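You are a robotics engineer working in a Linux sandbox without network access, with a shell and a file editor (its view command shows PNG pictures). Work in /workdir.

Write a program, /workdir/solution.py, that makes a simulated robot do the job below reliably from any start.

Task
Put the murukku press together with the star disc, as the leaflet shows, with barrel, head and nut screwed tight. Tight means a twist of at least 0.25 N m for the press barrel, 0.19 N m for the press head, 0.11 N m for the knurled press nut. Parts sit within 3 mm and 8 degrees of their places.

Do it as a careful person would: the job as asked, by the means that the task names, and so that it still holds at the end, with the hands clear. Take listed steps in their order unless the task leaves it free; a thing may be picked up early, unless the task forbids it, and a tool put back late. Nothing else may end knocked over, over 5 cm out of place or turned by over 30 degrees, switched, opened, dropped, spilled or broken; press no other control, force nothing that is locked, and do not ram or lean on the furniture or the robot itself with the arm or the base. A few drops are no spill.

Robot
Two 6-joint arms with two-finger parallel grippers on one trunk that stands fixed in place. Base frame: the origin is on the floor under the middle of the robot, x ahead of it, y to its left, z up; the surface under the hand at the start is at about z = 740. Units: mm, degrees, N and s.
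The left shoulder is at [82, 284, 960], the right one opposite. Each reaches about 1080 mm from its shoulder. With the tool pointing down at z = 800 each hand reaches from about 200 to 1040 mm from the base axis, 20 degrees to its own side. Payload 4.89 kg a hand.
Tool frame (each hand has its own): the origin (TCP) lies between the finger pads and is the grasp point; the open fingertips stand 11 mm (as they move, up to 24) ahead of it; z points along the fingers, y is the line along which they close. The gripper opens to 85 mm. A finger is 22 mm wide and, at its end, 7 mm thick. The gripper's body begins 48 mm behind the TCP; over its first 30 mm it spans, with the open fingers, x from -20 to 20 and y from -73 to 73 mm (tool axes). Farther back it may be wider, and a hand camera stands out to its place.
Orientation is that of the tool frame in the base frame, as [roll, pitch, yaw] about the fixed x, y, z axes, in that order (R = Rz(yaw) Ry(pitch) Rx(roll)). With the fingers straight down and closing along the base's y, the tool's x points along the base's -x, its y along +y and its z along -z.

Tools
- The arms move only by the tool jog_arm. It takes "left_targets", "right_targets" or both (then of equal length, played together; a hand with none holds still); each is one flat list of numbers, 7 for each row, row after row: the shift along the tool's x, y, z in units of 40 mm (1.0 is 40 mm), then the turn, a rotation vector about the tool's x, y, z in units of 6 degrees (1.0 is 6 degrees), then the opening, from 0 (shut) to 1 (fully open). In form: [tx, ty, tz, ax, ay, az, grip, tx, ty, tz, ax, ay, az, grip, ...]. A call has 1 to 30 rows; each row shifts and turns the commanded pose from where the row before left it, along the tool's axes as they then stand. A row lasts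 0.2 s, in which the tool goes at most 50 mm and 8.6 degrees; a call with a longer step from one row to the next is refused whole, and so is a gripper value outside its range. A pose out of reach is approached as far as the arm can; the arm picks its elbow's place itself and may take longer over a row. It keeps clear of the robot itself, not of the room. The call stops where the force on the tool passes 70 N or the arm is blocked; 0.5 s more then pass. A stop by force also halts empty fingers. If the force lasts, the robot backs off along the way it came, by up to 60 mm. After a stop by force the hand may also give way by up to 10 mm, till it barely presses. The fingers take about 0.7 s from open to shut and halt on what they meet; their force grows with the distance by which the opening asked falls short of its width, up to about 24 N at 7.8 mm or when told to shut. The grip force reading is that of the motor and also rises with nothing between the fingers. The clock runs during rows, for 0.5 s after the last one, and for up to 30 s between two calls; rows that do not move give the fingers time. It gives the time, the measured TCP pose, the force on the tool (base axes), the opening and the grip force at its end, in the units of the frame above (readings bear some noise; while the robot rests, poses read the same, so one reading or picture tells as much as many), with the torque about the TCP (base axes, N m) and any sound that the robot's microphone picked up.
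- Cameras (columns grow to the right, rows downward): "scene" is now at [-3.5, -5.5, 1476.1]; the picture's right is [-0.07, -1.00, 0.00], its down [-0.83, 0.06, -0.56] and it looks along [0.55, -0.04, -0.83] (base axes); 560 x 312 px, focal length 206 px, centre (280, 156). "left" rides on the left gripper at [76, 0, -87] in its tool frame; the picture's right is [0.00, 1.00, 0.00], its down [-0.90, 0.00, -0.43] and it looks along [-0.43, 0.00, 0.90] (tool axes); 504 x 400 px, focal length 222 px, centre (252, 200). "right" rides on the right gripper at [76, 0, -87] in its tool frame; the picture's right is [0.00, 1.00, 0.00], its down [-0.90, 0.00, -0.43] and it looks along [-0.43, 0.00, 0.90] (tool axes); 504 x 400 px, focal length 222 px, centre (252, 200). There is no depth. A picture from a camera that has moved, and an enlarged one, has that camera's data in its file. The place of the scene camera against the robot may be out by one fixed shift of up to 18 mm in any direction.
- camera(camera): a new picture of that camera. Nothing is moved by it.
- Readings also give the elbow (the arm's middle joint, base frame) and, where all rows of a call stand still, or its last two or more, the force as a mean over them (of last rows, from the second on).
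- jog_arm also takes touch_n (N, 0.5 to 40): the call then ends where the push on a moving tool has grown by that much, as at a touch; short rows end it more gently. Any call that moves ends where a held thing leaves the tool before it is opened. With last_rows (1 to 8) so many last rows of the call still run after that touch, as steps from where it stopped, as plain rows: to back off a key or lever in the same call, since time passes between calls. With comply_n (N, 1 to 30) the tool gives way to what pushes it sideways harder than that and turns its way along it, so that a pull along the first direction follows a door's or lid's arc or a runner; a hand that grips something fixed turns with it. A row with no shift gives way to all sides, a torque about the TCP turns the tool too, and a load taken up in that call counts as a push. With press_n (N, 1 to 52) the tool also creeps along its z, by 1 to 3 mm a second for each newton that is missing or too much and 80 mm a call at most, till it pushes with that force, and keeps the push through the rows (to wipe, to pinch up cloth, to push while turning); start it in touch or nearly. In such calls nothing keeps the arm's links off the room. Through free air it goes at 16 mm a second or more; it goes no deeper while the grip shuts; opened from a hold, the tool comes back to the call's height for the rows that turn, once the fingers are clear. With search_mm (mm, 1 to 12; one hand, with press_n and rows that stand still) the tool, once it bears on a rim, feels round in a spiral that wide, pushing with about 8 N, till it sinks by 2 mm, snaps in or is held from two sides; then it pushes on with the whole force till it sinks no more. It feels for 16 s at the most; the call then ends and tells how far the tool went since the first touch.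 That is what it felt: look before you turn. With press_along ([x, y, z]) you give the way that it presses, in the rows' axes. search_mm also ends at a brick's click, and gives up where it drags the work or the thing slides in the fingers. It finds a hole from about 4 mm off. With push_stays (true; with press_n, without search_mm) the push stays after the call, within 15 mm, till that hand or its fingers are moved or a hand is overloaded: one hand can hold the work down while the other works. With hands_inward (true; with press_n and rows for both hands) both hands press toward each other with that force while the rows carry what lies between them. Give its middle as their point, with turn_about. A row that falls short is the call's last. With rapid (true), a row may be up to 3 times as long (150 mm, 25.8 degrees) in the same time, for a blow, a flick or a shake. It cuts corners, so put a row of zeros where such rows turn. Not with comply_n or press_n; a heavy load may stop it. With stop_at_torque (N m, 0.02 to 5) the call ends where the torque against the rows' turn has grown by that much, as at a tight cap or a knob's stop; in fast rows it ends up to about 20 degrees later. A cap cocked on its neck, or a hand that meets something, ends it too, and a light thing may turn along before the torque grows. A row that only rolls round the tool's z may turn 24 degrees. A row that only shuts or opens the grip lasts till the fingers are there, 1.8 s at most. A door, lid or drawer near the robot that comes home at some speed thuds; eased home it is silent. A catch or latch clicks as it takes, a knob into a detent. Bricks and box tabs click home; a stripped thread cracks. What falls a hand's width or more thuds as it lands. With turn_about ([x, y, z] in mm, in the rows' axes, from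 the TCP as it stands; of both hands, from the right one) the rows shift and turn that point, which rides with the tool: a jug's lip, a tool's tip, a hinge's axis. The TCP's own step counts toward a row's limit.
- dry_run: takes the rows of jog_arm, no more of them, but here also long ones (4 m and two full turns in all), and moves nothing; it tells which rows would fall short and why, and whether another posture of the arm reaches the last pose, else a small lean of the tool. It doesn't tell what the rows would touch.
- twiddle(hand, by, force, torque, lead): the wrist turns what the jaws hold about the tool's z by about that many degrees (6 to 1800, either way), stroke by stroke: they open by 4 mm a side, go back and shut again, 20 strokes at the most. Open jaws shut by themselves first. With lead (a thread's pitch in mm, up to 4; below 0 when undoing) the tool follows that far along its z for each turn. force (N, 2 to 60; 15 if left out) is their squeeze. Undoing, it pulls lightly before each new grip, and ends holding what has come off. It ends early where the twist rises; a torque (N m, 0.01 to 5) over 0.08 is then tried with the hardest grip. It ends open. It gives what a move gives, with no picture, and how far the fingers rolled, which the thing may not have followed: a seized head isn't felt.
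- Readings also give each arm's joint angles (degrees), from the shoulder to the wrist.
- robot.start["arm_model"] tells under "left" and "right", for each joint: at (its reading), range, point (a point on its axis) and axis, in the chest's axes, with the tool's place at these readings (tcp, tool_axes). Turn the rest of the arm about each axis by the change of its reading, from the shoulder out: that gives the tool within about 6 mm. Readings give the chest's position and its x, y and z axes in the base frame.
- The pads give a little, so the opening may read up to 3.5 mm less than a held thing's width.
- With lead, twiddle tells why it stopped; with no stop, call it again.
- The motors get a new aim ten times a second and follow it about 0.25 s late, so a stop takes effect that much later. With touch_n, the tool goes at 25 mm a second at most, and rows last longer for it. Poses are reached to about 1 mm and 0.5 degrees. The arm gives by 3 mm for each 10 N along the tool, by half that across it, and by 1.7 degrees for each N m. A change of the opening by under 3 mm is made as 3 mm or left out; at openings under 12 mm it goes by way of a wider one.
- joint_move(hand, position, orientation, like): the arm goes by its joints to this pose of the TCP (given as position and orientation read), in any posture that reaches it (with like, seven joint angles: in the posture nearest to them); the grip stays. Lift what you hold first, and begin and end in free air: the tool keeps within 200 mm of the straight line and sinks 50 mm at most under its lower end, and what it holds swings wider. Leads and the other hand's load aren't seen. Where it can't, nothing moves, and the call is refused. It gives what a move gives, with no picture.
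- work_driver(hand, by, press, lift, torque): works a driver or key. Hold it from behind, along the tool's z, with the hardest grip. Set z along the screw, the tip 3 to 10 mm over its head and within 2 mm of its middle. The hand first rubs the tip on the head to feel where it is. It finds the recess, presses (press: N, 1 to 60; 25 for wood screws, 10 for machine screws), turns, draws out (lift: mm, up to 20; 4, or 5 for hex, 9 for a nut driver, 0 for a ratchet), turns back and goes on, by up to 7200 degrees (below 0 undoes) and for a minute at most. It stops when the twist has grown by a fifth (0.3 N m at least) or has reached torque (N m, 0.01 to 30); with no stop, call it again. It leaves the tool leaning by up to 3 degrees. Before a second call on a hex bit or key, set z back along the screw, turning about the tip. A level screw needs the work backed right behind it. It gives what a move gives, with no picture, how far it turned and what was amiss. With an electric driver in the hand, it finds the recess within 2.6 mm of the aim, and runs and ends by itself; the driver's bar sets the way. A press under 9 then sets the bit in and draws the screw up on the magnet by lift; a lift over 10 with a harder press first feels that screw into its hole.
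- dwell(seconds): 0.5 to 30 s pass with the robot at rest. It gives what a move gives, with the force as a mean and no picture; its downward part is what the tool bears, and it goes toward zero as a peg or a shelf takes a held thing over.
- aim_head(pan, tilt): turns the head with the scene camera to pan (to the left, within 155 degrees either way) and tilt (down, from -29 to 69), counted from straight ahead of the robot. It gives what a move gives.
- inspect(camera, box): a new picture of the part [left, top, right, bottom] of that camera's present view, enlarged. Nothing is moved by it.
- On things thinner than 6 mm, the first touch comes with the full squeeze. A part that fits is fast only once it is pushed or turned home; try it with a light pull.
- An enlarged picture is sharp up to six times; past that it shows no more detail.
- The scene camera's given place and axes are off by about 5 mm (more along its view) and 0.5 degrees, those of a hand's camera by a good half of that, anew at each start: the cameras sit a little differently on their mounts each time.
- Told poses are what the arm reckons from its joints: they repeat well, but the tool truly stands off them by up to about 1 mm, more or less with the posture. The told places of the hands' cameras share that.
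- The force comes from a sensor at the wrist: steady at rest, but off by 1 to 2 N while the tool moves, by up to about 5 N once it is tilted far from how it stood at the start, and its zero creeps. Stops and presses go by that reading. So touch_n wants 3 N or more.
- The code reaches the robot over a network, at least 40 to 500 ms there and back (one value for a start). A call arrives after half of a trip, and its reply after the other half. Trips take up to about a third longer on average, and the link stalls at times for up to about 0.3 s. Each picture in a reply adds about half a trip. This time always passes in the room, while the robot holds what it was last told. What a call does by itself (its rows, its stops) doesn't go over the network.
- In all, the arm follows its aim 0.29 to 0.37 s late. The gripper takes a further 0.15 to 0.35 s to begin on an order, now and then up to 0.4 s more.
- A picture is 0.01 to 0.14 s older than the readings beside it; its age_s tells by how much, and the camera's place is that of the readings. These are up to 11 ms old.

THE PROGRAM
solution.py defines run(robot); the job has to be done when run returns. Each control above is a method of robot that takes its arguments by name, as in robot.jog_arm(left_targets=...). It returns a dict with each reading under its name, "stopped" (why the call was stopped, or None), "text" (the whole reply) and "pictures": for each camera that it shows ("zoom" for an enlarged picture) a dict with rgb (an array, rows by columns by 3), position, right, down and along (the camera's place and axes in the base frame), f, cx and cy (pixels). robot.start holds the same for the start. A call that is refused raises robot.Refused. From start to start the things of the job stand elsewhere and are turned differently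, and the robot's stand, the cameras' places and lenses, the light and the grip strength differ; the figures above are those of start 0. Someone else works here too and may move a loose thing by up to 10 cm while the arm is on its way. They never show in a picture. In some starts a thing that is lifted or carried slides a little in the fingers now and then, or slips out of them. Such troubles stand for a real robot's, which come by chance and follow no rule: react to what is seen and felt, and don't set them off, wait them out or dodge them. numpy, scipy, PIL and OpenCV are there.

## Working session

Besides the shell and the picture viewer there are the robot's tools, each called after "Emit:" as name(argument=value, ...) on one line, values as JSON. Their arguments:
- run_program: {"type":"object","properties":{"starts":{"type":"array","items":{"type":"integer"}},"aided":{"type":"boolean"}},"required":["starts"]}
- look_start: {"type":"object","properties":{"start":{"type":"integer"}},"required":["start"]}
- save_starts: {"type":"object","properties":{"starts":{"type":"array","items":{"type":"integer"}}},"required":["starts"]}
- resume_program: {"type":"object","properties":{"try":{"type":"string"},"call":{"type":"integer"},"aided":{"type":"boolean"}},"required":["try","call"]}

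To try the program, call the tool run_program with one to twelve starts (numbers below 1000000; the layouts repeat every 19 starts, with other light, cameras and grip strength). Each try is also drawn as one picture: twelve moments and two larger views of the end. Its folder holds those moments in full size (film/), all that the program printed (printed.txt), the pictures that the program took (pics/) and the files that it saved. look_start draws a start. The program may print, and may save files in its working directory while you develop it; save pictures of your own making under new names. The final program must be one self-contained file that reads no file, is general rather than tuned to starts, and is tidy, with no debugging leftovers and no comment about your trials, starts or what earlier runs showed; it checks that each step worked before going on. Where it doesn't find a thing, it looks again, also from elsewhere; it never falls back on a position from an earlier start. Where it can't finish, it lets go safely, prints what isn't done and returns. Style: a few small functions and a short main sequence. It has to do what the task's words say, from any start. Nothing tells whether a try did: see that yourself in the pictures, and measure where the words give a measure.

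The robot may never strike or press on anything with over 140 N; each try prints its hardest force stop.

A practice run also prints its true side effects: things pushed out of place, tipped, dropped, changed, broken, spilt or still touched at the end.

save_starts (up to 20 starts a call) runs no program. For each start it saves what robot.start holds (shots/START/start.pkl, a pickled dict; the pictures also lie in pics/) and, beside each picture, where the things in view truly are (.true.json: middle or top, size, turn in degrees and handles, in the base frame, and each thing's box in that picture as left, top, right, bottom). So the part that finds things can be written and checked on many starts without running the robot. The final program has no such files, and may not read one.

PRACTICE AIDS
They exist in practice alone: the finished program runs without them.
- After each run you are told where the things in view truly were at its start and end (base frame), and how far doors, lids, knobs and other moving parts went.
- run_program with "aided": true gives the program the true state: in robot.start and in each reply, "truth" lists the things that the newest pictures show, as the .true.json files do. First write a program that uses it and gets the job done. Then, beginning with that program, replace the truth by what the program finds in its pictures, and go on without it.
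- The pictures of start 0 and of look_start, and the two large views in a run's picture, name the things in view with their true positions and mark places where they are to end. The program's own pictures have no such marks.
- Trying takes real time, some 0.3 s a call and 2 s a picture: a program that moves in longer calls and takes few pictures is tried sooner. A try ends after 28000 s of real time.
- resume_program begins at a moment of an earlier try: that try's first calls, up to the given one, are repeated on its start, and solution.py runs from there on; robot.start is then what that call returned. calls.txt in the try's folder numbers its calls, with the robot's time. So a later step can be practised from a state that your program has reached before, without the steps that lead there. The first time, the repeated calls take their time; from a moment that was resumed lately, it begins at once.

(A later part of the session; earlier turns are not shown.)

```bash
cd /workdir && cat dev/hands.py dev/steps.py
```

```text
# ---------------------------------------------------------------- handling

Hold = namedtuple("Hold", "height depth width leans")
Hold.__doc__ = "A grip on a part's axis: the height on it, how far the fingertips pass it, the width, the hand's leans."

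ANY_LEAN = (0, 15, -15, 25, -25, 35, -35)
TOP_HOLDS = {RING: Hold(12, 6, 57, ANY_LEAN), DISC: Hold(1, 7, 47, (0, 8, -8)), BARREL: Hold(78, 12, 48, (0,)),
             PISTON: Hold(27, 5, 16, (0, 12, -12, 20, -20)), HEAD: Hold(62, 6, 22, ANY_LEAN), CRANK: Hold(7, 4.5, 21.6, ANY_LEAN),
             WASHER: Hold(1, 6.5, 18, (0,)), NUT: Hold(9, 4.5, 22, ANY_LEAN), GRIP: Hold(20, 6, 17.5, ANY_LEAN)}
SIDE_HOLDS = {BARREL: Hold(66, 12, 48, (-60, -70, -50, 60, 70)), HEAD: Hold(8, 8, 57, (-65, -75, -58, 75, 85))}

# Heights of each part's foot over the table: where it enters, where it is let go and where it ends;
# and how far below the second the hand may feel for it.
Fit = namedtuple("Fit", "entry stop seat feel", defaults=[6])
FITS = {DISC: Fit(24, 24, 4), BARREL: Fit(18, 12, 6, 3.5), PISTON: Fit(96, 72, 6, 0), HEAD: Fit(96, 90, 84),
        CRANK: Fit(174, 150, 150), WASHER: Fit(174, 167, 162), NUT: Fit(174, 171, 164), GRIP: Fit(188, 162, 162)}
PIN = np.array([51.7, 0, 0])


def hold_pose(hold, azimuth, lean):
    return back(pose(hold.height * UP, tool(azimuth, lean)), fingertip(hold.width) - hold.depth)


def grasps(part, T, towards):
    """The ways to take a part as it lies: cost, hand pose, the part's pose, and the hold."""
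    hold = (TOP_HOLDS if tilt(T) < 45 and not np.any(towards) else SIDE_HOLDS).get(part)
    if hold is None:
        raise Trouble(f"the {part.name} has fallen over")
    ends = [T, T @ pose(90 * UP, turn(Y, 180))] if hold is SIDE_HOLDS[BARREL] else [T]
    spacing = 180 if part in (CRANK, WASHER) else 15  # the washer lies on a rail along x
    tips, floor = box_points(hand_boxes(hold.width)[:2]), apply(T, part.points)[:, 2].min()
    floor -= 8 if part in (DISC, WASHER) else 5 * (hold.width < 47)
    for end, (rank, lean), azimuth in product(ends, enumerate(hold.leans), range(0, 360, spacing)):
        hand = end @ hold_pose(hold, azimuth, lean)
        if end[:3, 2] @ towards >= 0 and apply(hand, tips)[..., 2].min() > floor:
            yield 5 * rank + 15 * (part is CRANK and azimuth == 0), hand, end, hold


def way_in(hand):
    return [hand, moved(hand, 30 * UP), back(hand, 40), moved(back(hand, 40), 35 * UP)]


def close_in(arm, goal, width):
    """Bring the open fingers to a part from just behind it, feeling the way, and grip it."""
    if not arm.go(back(goal, 9), 3, touch_n=4) and not arm.go(goal, 1.5, touch_n=4):
        return arm.grip(width)
    if (goal - arm.pose)[:3, 3] @ goal[:3, 2] > 7:
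        raise Trouble(f"the {arm.side} hand met something on its way in")
    return arm.grip(width, press_n=3)


def pick(bench, arm, part, towards=np.zeros(3)):
    """Take a loose part and lift it clear; tells whether it stood upright.

    Given a direction, it is taken from the side by the end that points that way."""
    pictures = bench.look(arm, part)
    options = list(grasps(part, bench.places[part], towards))
    opening = min(options[0][3].width + (24 if part is RING else 16), 85)
    hand, T, hold = bench.choose(arm, options, opening, way_in, [part])
    arm.open(opening)
    bench.travel(arm, back(hand, 35))
    middle = apply(T, part.middle)
    pictures.append(arm.close_up(middle, part.size + 12))
    others = bench.neighbours(part, middle)
    seen, _ = fit(part, T, pictures, [2] * 6, others, 1.2)
    if fit(part, seen, pictures[-1:], [1] * 6, others, 1.2)[1] < 0.18:
        raise Trouble(f"the {part.name} has been moved")
    close_in(arm, moved(hand, apply(seen, hold.height * UP) - apply(T, hold.height * UP)), hold.width)
    arm.part, arm.in_hand, arm.taken_at = part, np.linalg.inv(arm.pose) @ seen, arm.pose
    arm.in_hand[1, 3] -= apply(arm.in_hand, hold.height * UP)[1]
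    del bench.places[part]
    arm.go(moved(arm.pose, 30 * UP), 10)
    return tilt(T) < 45


def sight_part(arm):
    """Correct the pose of the carried part in the hand from a picture."""
    part, hand = arm.part, arm.pose
    picture = arm.close_up(apply(hand @ arm.in_hand, part.middle), part.size + 12)
    T, support = fit(part, hand @ arm.in_hand, [picture], [2, 1, 1, 1, 3, 1], reach=2, axes=hand[:3, :3])
    if support < 0.15:
        raise Trouble(f"the {part.name} has shifted in the fingers")
    arm.in_hand = np.linalg.inv(hand) @ T


def release(arm, spare=12):
    """Open the fingers and draw them back."""
    arm.open(max(arm.width, arm.read("opening") + spare * (arm.width == 0)))
    arm.go(back(arm.pose, 40), 10)


def set_down(bench, arm, hand):
    """Lower the carried part by touch onto what lies under this pose of the hand, and let go."""
    part = arm.part
    bench.travel(arm, moved(hand, 30 * UP))
    if not arm.go(moved(hand, 10 * UP), 3, touch_n=4):
        arm.go(moved(hand, -8 * UP), 1, touch_n=3)
    bench.places[part] = arm.pose @ arm.in_hand
    release(arm)


def put(bench, arm, spots, slants):
    """Put the carried part on the freest of these spots on the table, at the least of these slants that leaves room."""
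    points, part, options = bench.obstacles(arm), arm.part, []
    for spot, slant, sign, yaw in product(spots, slants, (1, -1), range(0, 360, 30)):
        room = np.linalg.norm((points - spot)[points[:, 2] < TABLE + 100, :2], axis=1).min()
        T = pose(R=turn(UP, yaw) @ turn(arm.in_hand[1, :3], sign * slant)) @ pose(-part.middle)
        if room > 55 or len(spots) == 1:
            options.append((max(80 - room, 0) + 2 * slant,
                            moved(T, spot - UP * apply(T, part.points)[:, 2].min()) @ np.linalg.inv(arm.in_hand)))
    set_down(bench, arm, *bench.choose(arm, options, arm.read("opening") + 12, way_in))
    if max(slants) < 45:
        bench.places[part] = pose(bench.places[part][:3, 3] * [1, 1, 0] + TABLE * UP)


def put_aside(bench, arm, slants=None):
    """Put the carried part beside the press; unless told otherwise, so that it comes to stand upright."""
    bench.park(bench.other(arm))
    spots = [bench.site + turn(UP, angle) @ X * 100 for angle in (0, -30, -60, -90, -120, -150, 180)]
    put(bench, arm, spots, slants or ((0, 15, 25, 32) if arm.part is HEAD else (0, 10)))


def turn_over(bench, arm):
    """Stand the carried barrel aside, lay it down, take it by its other end and stand it up again."""
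    put_aside(bench, arm)
    pick(bench, arm, BARREL, UP)
    put_aside(bench, arm, [90])
    pick(bench, arm, BARREL, -bench.places[BARREL][:3, 2])
    put_aside(bench, arm)


def seat(bench, part):
    """The point on the table under a part's place in the press."""
    return apply(bench.places[CRANK], PIN) * [1, 1, 0] + TABLE * UP if part is GRIP else bench.site


def placing(bench, arm, part):
    """How to turn the carried part, upright, so that the hand has room over its place."""
    def swept(hand):
        return [hand, moved(hand, (FITS[part].entry - FITS[part].stop + 30) * UP)]

    options = []
    for yaw in range(0, 360, 15):
        T = pose(seat(bench, part) + FITS[part].stop * UP, turn(UP, yaw))
        options.append((-30 * arm.sign * T[1, 0] * (part is CRANK), T @ np.linalg.inv(arm.in_hand), T[:3, :3]))
    return bench.choose(arm, options, arm.read("opening") + 12, swept, bench.fitted)[1]


def insert(bench, arm, part):
    """Lower the carried part into its place by sight and touch, trying a little to the side where it catches.

    Returns the height that its foot came to, and how it is turned."""
    entry, stop, _, feel = FITS[part]
    R = placing(bench, arm, part)

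    def aim(height, offset=(0, 0)):
        return pose(seat(bench, part) + [*offset, height], R) @ np.linalg.inv(arm.in_hand)

    def sight():
        sight_part(arm)
        bench.sight_press(arm, entry - 15)
        if part is GRIP:
            sight_crank(bench, arm)

    bench.travel(arm, aim(entry + 30))
    sight()
    for offset in [(0, 0), (0, 0), *(turn(UP, 137.5 * k)[:2, 0] * (0.7 + 0.12 * k) for k in range(10))]:
        arm.go(aim(entry + 9), 10)
        sight()
        arm.go(aim(entry + 6, offset))
        arm.go(aim(entry + 3, offset))
        arm.go(aim(stop - feel, offset), 1, touch_n=3)
        height = (arm.pose @ arm.in_hand)[2, 3] - TABLE
        if height < max(stop + 1.5, entry - 4) + 1.5 * (part is DISC):
            return height, R
    raise Trouble(f"the {part.name} does not go into its place")


def sight_crank(bench, arm):
    """Find in a picture how the clamped crank is turned about the spindle."""
    carried = [apply(arm.pose @ arm.in_hand, arm.part.points)] if arm.part else []
    picture = arm.close_up(bench.middle(CRANK), 50 if arm.part else 80, carried)
    others = [(part, bench.places[part]) for part in (HEAD, NUT)]
    yaws = bearing(bench.places[CRANK][:3, 0]) + (np.arange(-10, 11, 5) if arm.part else np.arange(0, 360, 5))
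    T, support = max((fit(CRANK, pose(bench.site + FITS[CRANK].seat * UP, turn(UP, yaw)), [picture],
                          [1, 1, 0.3, 0.2, 0.2, 3], others) for yaw in yaws), key=lambda item: item[1])
    if support < 0.2:
        raise Trouble("the crank is not where it was")
    bench.places[CRANK] = T


def sits(bench, arm, part):
    """Whether two pictures show a part where it should sit."""
    T, top = bench.places[part], max(apply(bench.places[thing], thing.points)[:, 2].max() for thing in bench.fitted)
    arm.open(85)
    pictures = []
    for _ in bench.viewpoints(arm, apply(T, part.middle), top, 76 if part is PISTON else 25):
        bench.sight_press(arm, min(T[2, 3] - TABLE + part.middle[2], 110))
        pictures.append(arm.close_up(bench.middle(part), part.size + 12))
    T = bench.places[part]
    seen, support = fit(part, T, pictures, [1, 1, 3, 5, 5, 5], bench.neighbours(part, T[:3, 3]))
    bench.places[part] = seen if part is CRANK else T
    return support > 0.12 and np.linalg.norm(apply(seen - T, part.middle)) < 3.5 and tilt(seen) < 10


# ---------------------------------------------------------------- screwing

# The twist asked for and the one aimed at; the push, the twist that ends the running in and its most strokes;
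# how the other hand holds the press (heights from the table); and the hold for the last turn.
Thread = namedtuple("Thread", "tight aim push snug strokes steady hold")
THREADS = {BARREL: Thread(0.25, 0.35, 8, 0.14, 5, Hold(16.3, 9.5, 57, (62,)), Hold(88, 9, 48, (0,))),
           HEAD: Thread(0.19, 0.33, 6, 0.12, 5, Hold(47, 12, 48, (70,)), Hold(5, 11, 57, (-50,))),
           NUT: Thread(0.11, 0.145, 4, 0.08, 10, Hold(91, 11, 57, (72,)), TOP_HOLDS[NUT])}


def steady(bench, arm, hold):
    """Take hold of the press from the arm's own side."""
    def way(hand):
        return [hand, back(hand, 28), back(hand, 55)]

    if arm.width:
        bench.park(bench.other(arm))
        arm.open(85)
        grips = [(abs(aside) / 4, hold_pose(hold, (aside - 102) * arm.sign, hold.leans[0])) for aside in range(-45, 46, 9)]
        hand, grip = bench.choose(arm, [(cost, pose(bench.site) @ T, T) for cost, T in grips], 85, way, bench.fitted)
        bench.travel(arm, back(hand, 55))
        bench.sight_press(arm, hold.height + 10)
        close_in(arm, pose(bench.site) @ grip, hold.width)


def seated(bench, part):
    return pose(bench.site + FITS[part].seat * UP)


def run_in(bench, arm, part):
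    """Spin a part down its thread from above, stroke by stroke, until it resists."""
    thread, hold = THREADS[part], TOP_HOLDS[part]
    hand = hold_pose(hold, 180, 0)
    arm.open(hold.width + 14)
    bench.travel(arm, back(seated(bench, part) @ hand, 35))
    arm.roll(arm.roll_to(-165 * arm.sense), 20)
    bench.sight_press(arm, min(FITS[part].seat + hold.height, 110))
    for stroke in range(thread.strokes):
        arm.roll(arm.roll_to(-165 * arm.sense), 20)
        goal = seated(bench, part) @ hold_pose(hold, bearing(arm.pose[:3, 0]), 0)
        if stroke:
            arm.go(goal)
            arm.grip(hold.width)
        else:
            close_in(arm, goal, hold.width)
        stopped = arm.roll(330, 12, press_n=thread.push, stop_at_torque=thread.snug)
        arm.open(hold.width + 14)
        if stopped:
            break
    bench.places[part] = seated(bench, part)
    release(arm)


def tighten(bench, arm, part):
    """Turn a part in small steps until a wrist measures a twist well over the one asked for.

    A leaning hand's reading drifts as it swings; there the hand that holds the press measures."""
    thread = THREADS[part]
    hold, lean = thread.hold, thread.hold.leans[0]
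    hand = hold_pose(hold, bearing(bench.other(arm).pose[:3, 0]) + 20, lean)
    meter, sign = (bench.other(arm), -1) if lean else (arm, 1)
    arm.open(hold.width + 16)
    bench.travel(arm, back(seated(bench, part) @ hand, 40))
    bench.sight_press(arm, min(FITS[part].seat + hold.height, 110))
    zero = np.mean([meter.rest().twist(bench.site) for _ in range(5)])
    close_in(arm, seated(bench, part) @ hand, hold.width)
    twists = [0, 0]
    while len(twists) < 22 and np.mean(twists[-3:]) < thread.aim:
        arm.swing(bench.site, -UP, 2.4, 1.2)
        twists.append(sign * (meter.twist(bench.site) - zero))
    release(arm, 16)
    if np.mean(twists[-3:]) < 1.15 * thread.tight:
        raise Trouble(f"the {part.name} does not come tight")


# ---------------------------------------------------------------- the job

def calibrate_hand(bench, arm):
    """Measure how a hand's camera sits, from pictures of the ring taken with the hand turned three ways."""
    pictures = []
    bench.park(bench.other(arm))
    arm.open(85)
    for azimuth, height, aside in (190, 60, 0), (190, 100, -50), (100, 60, 0), (100, 100, 50), (280, 60, 0), (280, 100, 50):
        bench.travel(arm, pose(bench.site + height * UP, tool(azimuth * arm.sign)) @ pose(aside * Y))
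        pictures.append(arm.close_up(bench.site + 9 * UP, 55))
    score, T = search(RING, pictures[:1], bench.site, 18, 2, [TABLE])
    if score < 0.2:
        raise Trouble("the ring is not where it was put")
    error, T = calibrate(RING, pose(T[:3, 3] * [1, 1, 0] + TABLE * UP), pictures)
    if min(merit(RING, T, [picture]) for picture in pictures) < 0.15:
        raise Trouble("the pictures of the ring disagree")
    arm.error = error
    bench.shift_press(T[:3, 3] - bench.site)


def set_ring(bench, ring):
    """Stand the ring in the open between the two hands, and use it to check their cameras."""
    bench.fitted.clear()
    if DISC not in bench.places:
        bench.survey()
    if DISC not in bench.places:
        raise Trouble("the star disc is nowhere to be seen")
    bench.site = bench.middle(DISC) * [1, 1, 0] + [130, -250, TABLE]
    arm, other = bench.roles(ring)
    pick(bench, arm, ring)
    put(bench, arm, [bench.site], [0])
    bench.fitted.append(ring)
    bench.places[ring], bench.worker = pose(bench.site), arm
    calibrate_hand(bench, arm)
    calibrate_hand(bench, other)


def check_seat(bench, part):
    """See that a part sits in its place; if it doesn't, it counts as loose again."""
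    if not (sits(bench, bench.worker, part) or sits(bench, bench.worker, part)):
        bench.fitted.remove(part)
        raise Trouble(f"the {part.name} does not sit in its place")


def fit_part(bench, part):
    """Fetch a part, stand it up first if it lies, put it in its place and see that it sits there.

    Only one end of the barrel has the ring's thread: the other one sinks too deep, and is turned up."""
    _, stop, end, _ = FITS[part]
    for _ in range(5):
        if part in bench.fitted:
            return check_seat(bench, part)
        arm, other = bench.roles(part)
        if part is GRIP:
            steady(bench, other, THREADS[NUT].steady)
        if not pick(bench, arm, part):
            put_aside(bench, arm)
            continue
        height, R = insert(bench, arm, part)
        if part is BARREL and height < stop - 1.8:
            arm.go(moved(arm.pose, 25 * UP), 5)
            turn_over(bench, arm)
            continue
        bench.places[part], bench.worker = pose(seat(bench, part) + (stop if part in THREADS else end) * UP, R), arm
        bench.fitted.append(part)
        release(arm, 7 if part is PISTON else 12)
    raise Trouble(f"the {part.name} does not catch the thread")


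def screw(bench, part):
    """Run a part in, then tighten it while the other hand holds the press."""
    if part not in bench.fitted:
        fit_part(bench, part)
    arm, other = bench.worker, bench.other(bench.worker)
    bench.park(other)
    if part is NUT:
        steady(bench, other, THREADS[part].steady)
    run_in(bench, arm, part)
    steady(bench, other, THREADS[part].steady)
    tighten(bench, arm, part)
    release(other, 30)
    bench.park(other)
    if not sits(bench, arm, part):
        raise Trouble(f"the {part.name} is not screwed down")
    if part is NUT:
        sight_crank(bench, arm)


def free_hands(bench):
    """Put down what a hand carries, let go of what it holds, and draw it out from among the things."""
    for arm in sorted(bench.arms, key=lambda arm: arm.part is not None):
        if arm.part and arm.rest().read("opening") < 8:
            bench.places[arm.part] = pose(arm.pose[:3, 3] * [1, 1, 0] + TABLE * UP)
            arm.open(85)
        if arm.part in SIDE_HOLDS:
            put_aside(bench, arm)
        elif arm.part:
            set_down(bench, arm, arm.taken_at)
        elif not arm.width or gaps(bench.obstacles(arm), arm.boxes(), arm.pose).min() < 12:
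            release(arm, 16)


def attempt(bench, step, part, tries=5):
    for again in range(tries):
        try:
            free_hands(bench)
            if again and bench.fitted and step is not withdraw:
                bench.find_press()
            step(bench, part)
            return True
        except Trouble as trouble:
            print(f"{step.__name__} ({part.name}): {trouble}")
    return False


def withdraw(bench, _):
    for arm in bench.arms if bench.fitted else []:
        bench.park(arm)


STEPS = [(set_ring, RING), (fit_part, DISC), (fit_part, BARREL), (screw, BARREL), (fit_part, PISTON), (fit_part, HEAD),
         (screw, HEAD), (fit_part, CRANK), (fit_part, WASHER), (fit_part, NUT), (screw, NUT), (fit_part, GRIP)]


def run(robot):
    bench, steps = Bench(robot), list(STEPS)
    while steps and attempt(bench, *steps[0]):
        del steps[0]
    attempt(bench, withdraw, RING)
    print("Not done: " + ", ".join(f"{step.__name__} ({part.name})" for step, part in steps) if steps else "Done.")
```

```bash
cd /workdir; cat dev/debug.py; cat dev/ins.sh; cat build.sh res.sh; ls runs | tail -12
```

```text
# DEBUG
import pickle, sys, time, os
cv2.setNumThreads(1)
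np.set_printoptions(precision=1, suppress=True, linewidth=200)
TN={'ring':'press ring','star disc':'star disc','barrel':'press barrel','piston':'press piston','head':'press head','crank':'press crank','washer':'press washer','nut':'knurled press nut','grip':'crank grip'}
ALL=[*LOOSE,LEAFLET]
class D: truth={}; t=0; calls=0; n=0; bench=None; step=''; RESUME=None; STOP=None
def log(*a):
    with open('log.txt','a') as f: print('[%4.0f #%d]'%(D.t,D.calls),*a,file=f)
def tr(part):
    t=D.truth.get(TN.get(part.name))
    return t and np.array(t['centre'],float)
def err(part,T):
    c=tr(part)
    return '' if c is None else 'est-true %s tilt %.1f/%s'%(apply(T,part.middle)-c,tilt(T),D.truth[TN[part.name]]['tilt'])
_call=Arm.call
def call(a,name,**k):
    D.calls+=1; r=_call(a,name,**k); D.t=r.get('time',D.t)
    for t in r.get('truth') or []:
        o=D.truth.get(t['name'])
        if o and t['name'] not in [TN.get(p.name) for p in D.bench.fitted+[x.part for x in D.bench.arms if x.part]] and t['name']!='towel' and np.linalg.norm(np.subtract(o['centre'],t['centre']))>4: log('   MOVED',t['name'],o['centre'],'->',t['centre'],'tilt',t['tilt'])
        D.truth[t['name']]=t
    if name=='jog_arm':
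        opts={x:v for x,v in k.items() if 'targets' not in x}
        extra=' | '.join(l for l in r['text'].split('\n') if l and 'joints allow' not in l and not l.startswith(('right_','left_','chest','head pan','time','stopped','truth')))[:150]
        if r['stopped'] or extra or 'press_n' in opts or 'stop_at_torque' in opts:
            log('     jog',a.side[0],sys._getframe(3).f_code.co_name,*opts.values(),a.read('position'),'F',a.read('contact_force'),'Tz %.2f'%a.read('ft_torque')[2],'op',a.read('opening'),'q7 %.0f'%a.read('joint angles')[6],'STOP '+r['stopped'][11:70] if r['stopped'] else '',extra)
    return r
Arm.call=call
def overlay(p,part,T,others=()):
    im=p.shot['rgb'][...,::-1].astype(np.float32)/255; im=(np.clip(im/np.percentile(im,99),0,1)**.7*255).astype(np.uint8)
    fr=p.layers(1)[-1].real<.5; im[fr,0]=np.minimum(255,im[fr,0].astype(int)+50)
    for q in p.outline(part,T,others)[1]:
        if abs(q)<3000: cv2.circle(im,(int(q.real*8),int(q.imag*8)),8,(0,255,0),-1,cv2.LINE_AA,3)
    return im
def keep(tag,part,T0,T,pictures,args=(),others=()):
    D.n+=1; os.makedirs('dbg',exist_ok=True); name='dbg/%03d_%s_%s'%(D.n,tag,part.name.replace(' ',''))
    cv2.imwrite(name+'.jpg',np.hstack([overlay(p,part,T,others) for p in pictures]))
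    ps=[(dict(p.shot,rgb=cv2.imencode('.jpg',p.shot['rgb'],[1,97])[1]),p.hand,p.covers,p.eye,p.axes,(p.shot['rgb']/(p.rgb+1e-6)).reshape(-1,3).max(0)) for p in pictures]
    b=D.bench
    pickle.dump(dict(tag=tag,part=part.name,T0=T0,T=T,pics=ps,args=args,others=[(o.name,U) for o,U in others],truth=D.truth,step=D.step,fitted=[(p.name,b.places[p]) for p in b.fitted]),open(name+'.pkl','wb'))
    return D.n
_fit=fit
def fit(part,T,pictures,doubt,others=(),reach=2.5,axes=np.eye(3)):
    R,s=_fit(part,T,pictures,doubt,others,reach,axes); who=sys._getframe(1).f_code.co_name
    if who not in ('<listcomp>','search','still_there','<genexpr>'):
        n=keep(who,part,T,R,pictures,(doubt,reach,axes),others)
        e=err(part,R) if part.name!='press' else '' if tr(RING) is None else 'est-true %s'%(R[:2,3]-tr([p for p in (RING,BARREL,HEAD) if p in D.bench.fitted][-1])[:2])
        log('   fit%d'%n,who,part.name,'sup %.2f'%s,'shift',apply(R,part.middle)-apply(T,part.middle),'turn %.1f'%np.linalg.norm(rotvec(R[:3,:3]@T[:3,:3].T)),e)
    return R,s
_search=search
def search(part,pictures,*a):
    s,T=_search(part,pictures,*a); who=sys._getframe(1).f_code.co_name
    if who!='finds':
        n=keep(who,part,pose(np.r_[a[0],0][:3]),pose() if T is None else T,pictures,a[1:4]); log('   search%d'%n,who,part.name,'%.2f'%s,'' if T is None else '%s %s'%(apply(T,part.middle),err(part,T)))
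    return s,T
_cal=calibrate
def calibrate(part,T,pictures):
    e,R=_cal(part,T,pictures); n=keep('calib',part,T,R,pictures); log('   calib%d'%n,e[:3],np.round(e[3:],2).tolist(),[round(float(merit(part,R,[p])),2) for p in pictures],err(part,R)); return e,R
def wrap(owner,name,after=None):
    f=globals()[name] if owner is None else getattr(owner,name)
    def g(*a,**k):
        if not after: log(' ',name,*[x.name if isinstance(x,Part) else x.side for x in a if isinstance(x,(Part,Arm))])
        r=f(*a,**k)
        if after: after(r,*a)
        return r
    g.__name__=name
    globals().__setitem__(name,g) if owner is None else setattr(owner,name,g)
for n in ('pick','insert','sits','steady','run_in','tighten','set_down','calibrate_hand','turn_over'): wrap(None,n)
wrap(Bench,'survey')
def updated(r,b,views,least):
    s=' '.join('%s:%s'%(p.name[:2],'-' if p not in b.places else '%.0f'%np.linalg.norm(b.middle(p)-tr(p)) if tr(p) is not None else '%d,%d'%tuple(b.middle(p)[:2])) for p in ALL if p not in b.fitted)
    log('   update',s)
wrap(Bench,'update',updated)
def chosen(r,b,arm,*a):
    if len(a)>3 or arm.part: T=r[0]; log('   choose',T[:3,3],'az %.0f lean %.0f'%(bearing(T[:3,0]),np.degrees(np.arccos(-T[2,2]*.99999))*np.sign(T[2,0])))
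wrap(Bench,'choose',chosen)
wrap(Arm,'grip',lambda r,a,w:log('     grip',a.side[0],a.read('position'),'op',a.read('opening'),'f',a.read('grip_force'),'F',a.read('contact_force')))
_tw=Arm.twist; D.tw=[]
wrap(Arm,'twist',lambda r,a,p:D.tw.append('%.2f'%r))
wrap(None,'insert',lambda r,*a:log('   height %.1f'%r[0]))
wrap(Arm,'open',lambda r,a,w:D.tw and (log('     twists',*D.tw),D.tw.clear()) or a.width and sys._getframe(2).f_code.co_name=='release' and log('     let go',a.side[0],a.read('position'),'op',a.read('opening')))
_print=print
def print(*a,**k):
    if 'file' not in k: log('!!!',*a)
    _print(*a,**k)
_attempt=attempt
def attempt(b,step,part,*a):
    D.bench=b; D.step=step.__name__+' '+part.name; k=STEPS.index((step,part)) if (step,part) in STEPS else 99
    if D.RESUME:
        S=pickle.load(open(D.RESUME,'rb'))
        if k<S['k']: return True
        D.RESUME=None; b.places={ALL[i]:T for i,T in S['places'].items()}; b.fitted=[ALL[i] for i in S['fitted']]; b.site=S['site']; b.worker=b.arms[S['worker']]; D.calls=S['calls']
        for x,v in zip(b.arms,S['arms']): x.error,x.tint,x.width=v
    if D.STOP is not None and D.STOP<k<99: return False
    log('STEP',k,D.step,'cpu %.0f'%time.process_time())
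    pickle.dump(dict(k=k,calls=D.calls,places={ALL.index(p):T for p,T in b.places.items()},fitted=[ALL.index(p) for p in b.fitted],site=b.site,worker=int(getattr(b,'worker',0) is b.arms[1]),arms=[(x.error,x.tint,x.width) for x in b.arms]),open('state%d.pkl'%k,'wb'))
    r=_attempt(b,step,part,*a)
    if tr(RING) is not None: log('  truth',' '.join('%s %s t%s'%(p.name[:2],tr(p)-tr(RING)*[1,1,0]-TABLE*UP-[0,0,p.middle[2]],D.truth[TN[p.name]]['tilt']) for p in b.fitted[-2:] if tr(p) is not None))
    return r
#!/bin/bash
# ins.sh run-prefix : insertion tries, twists and troubles per start
for d in runs/$1_start*; do echo -n "${d##*start}: "; awk '/  insert/{printf " %s", substr($NF,1,2)} /jog . insert/{printf "."} /height/{printf "%.0f", $NF} /twists/{printf " [%d:%s,%s,%s z%s]", NF-7,$(NF-2),$(NF-1),$NF,z} /turn_over/{printf " FLIP"} /!!!/{printf " !"}' $d/log.txt; echo; done
#!/bin/bash
cd /workdir/dev; cat geo.py shapes.py vision.py search.py arm.py bench.py hands.py steps.py > ../solution.py
for f in "$@"; do cat $f.py >> ../solution.py; done; python -m pyflakes ../solution.py 2>/dev/null; wc -l ../solution.py
#!/bin/bash
# res.sh run k [stop] : debug build that resumes from state k of a run
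./build.sh debug; echo "D.RESUME='/workdir/runs/$1/state$2.pkl'; D.STOP=${3:-None}" >> solution.py
python3 -c "import pickle;print('calls',pickle.load(open('/workdir/runs/$1/state$2.pkl','rb'))['calls'])"
038_start24
038_start26
039_start24
040_start24
041_start22
042_start20
042_start21
042_start23
042_start25
042_start27
042_start28
042_start29
```

```bash
cd /workdir && dev/ins.sh 042 2>&1 | cut -c1-400 | head -60
```

```text
20:  di.23 ba.6 FLIP ba.13 [2:0.01,0.01,0.00 z] [2:0.35,0.43,0.46 z] pi71 he.89 [2:0.19,0.23,0.20 z] [8:-0.10,-0.14,-0.21 z] cr.151 wa.167 nu.172 [1:0.00,-0.00,-0.00 z] [0:0.11,0.18,0.21 z] gr.162 !
21:  di.25 ba.13 [2:-0.00,-0.00,-0.00 z] [4:0.14,0.38,0.59 z] pi70 he.91 [2:0.23,0.21,0.20 z] [4:-0.14,-0.17,-0.16 z] cr.152 wa..168 nu........172 [2:-0.00,-0.01,-0.00 z] [4:0.14,0.16,0.21 z] gr.163 !
23:  di.24 ba.12 [2:0.01,0.00,0.00 z] [0:0.24,0.42,0.59 z] pi71 he.89 [2:0.12,0.10,0.22 z] [6:-0.07,-0.18,-0.46 z] cr.151 wa.168 nu.171 [1:-0.02,-0.02,-0.03 z] [-1:0.14,0.20,0.17 z] gr............ ! gr............ ! gr............ ! gr............ ! gr............ ! !
25:  di.24 ba.7 FLIP ba.13 [2:-0.00,-0.00,-0.00 z] [0:0.37,0.50,0.64 z] pi72 he.89 [2:-0.26,-0.27,-0.33 z] [7:-0.57,-0.63,-1.00 z] cr. ! cr.151 wa.168 nu.172 [1:0.00,0.00,0.01 z] [-1:0.20,0.16,0.11 z] gr..167 !
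27:  di.24 ba.12 ! ! ! ! ! !
28:  di.24 ba.6 FLIP ba.12 [2:-0.01,-0.01,-0.00 z] [5:0.32,0.35,0.83 z] pi.....72 he.....89 [2:0.03,-0.03,0.02 z] [3:-0.35,-0.32,-0.32 z] cr.....150 wa.....168 nu.....170 [1:0.01,-0.00,0.01 z] [1:0.14,0.16,0.23 z] gr................................................. ! gr..............................161 !
29:  di.24 ba.12 [2:-0.02,-0.01,-0.02 z] [1:0.16,0.40,0.56 z] pi71 he.89 [2:0.28,0.27,0.27 z] [3:0.01,-0.08,-0.14 z] cr.152 wa..168 nu.172 [2:-0.01,-0.01,-0.01 z] [1:0.01,0.19,0.21 z] gr..162 !
```

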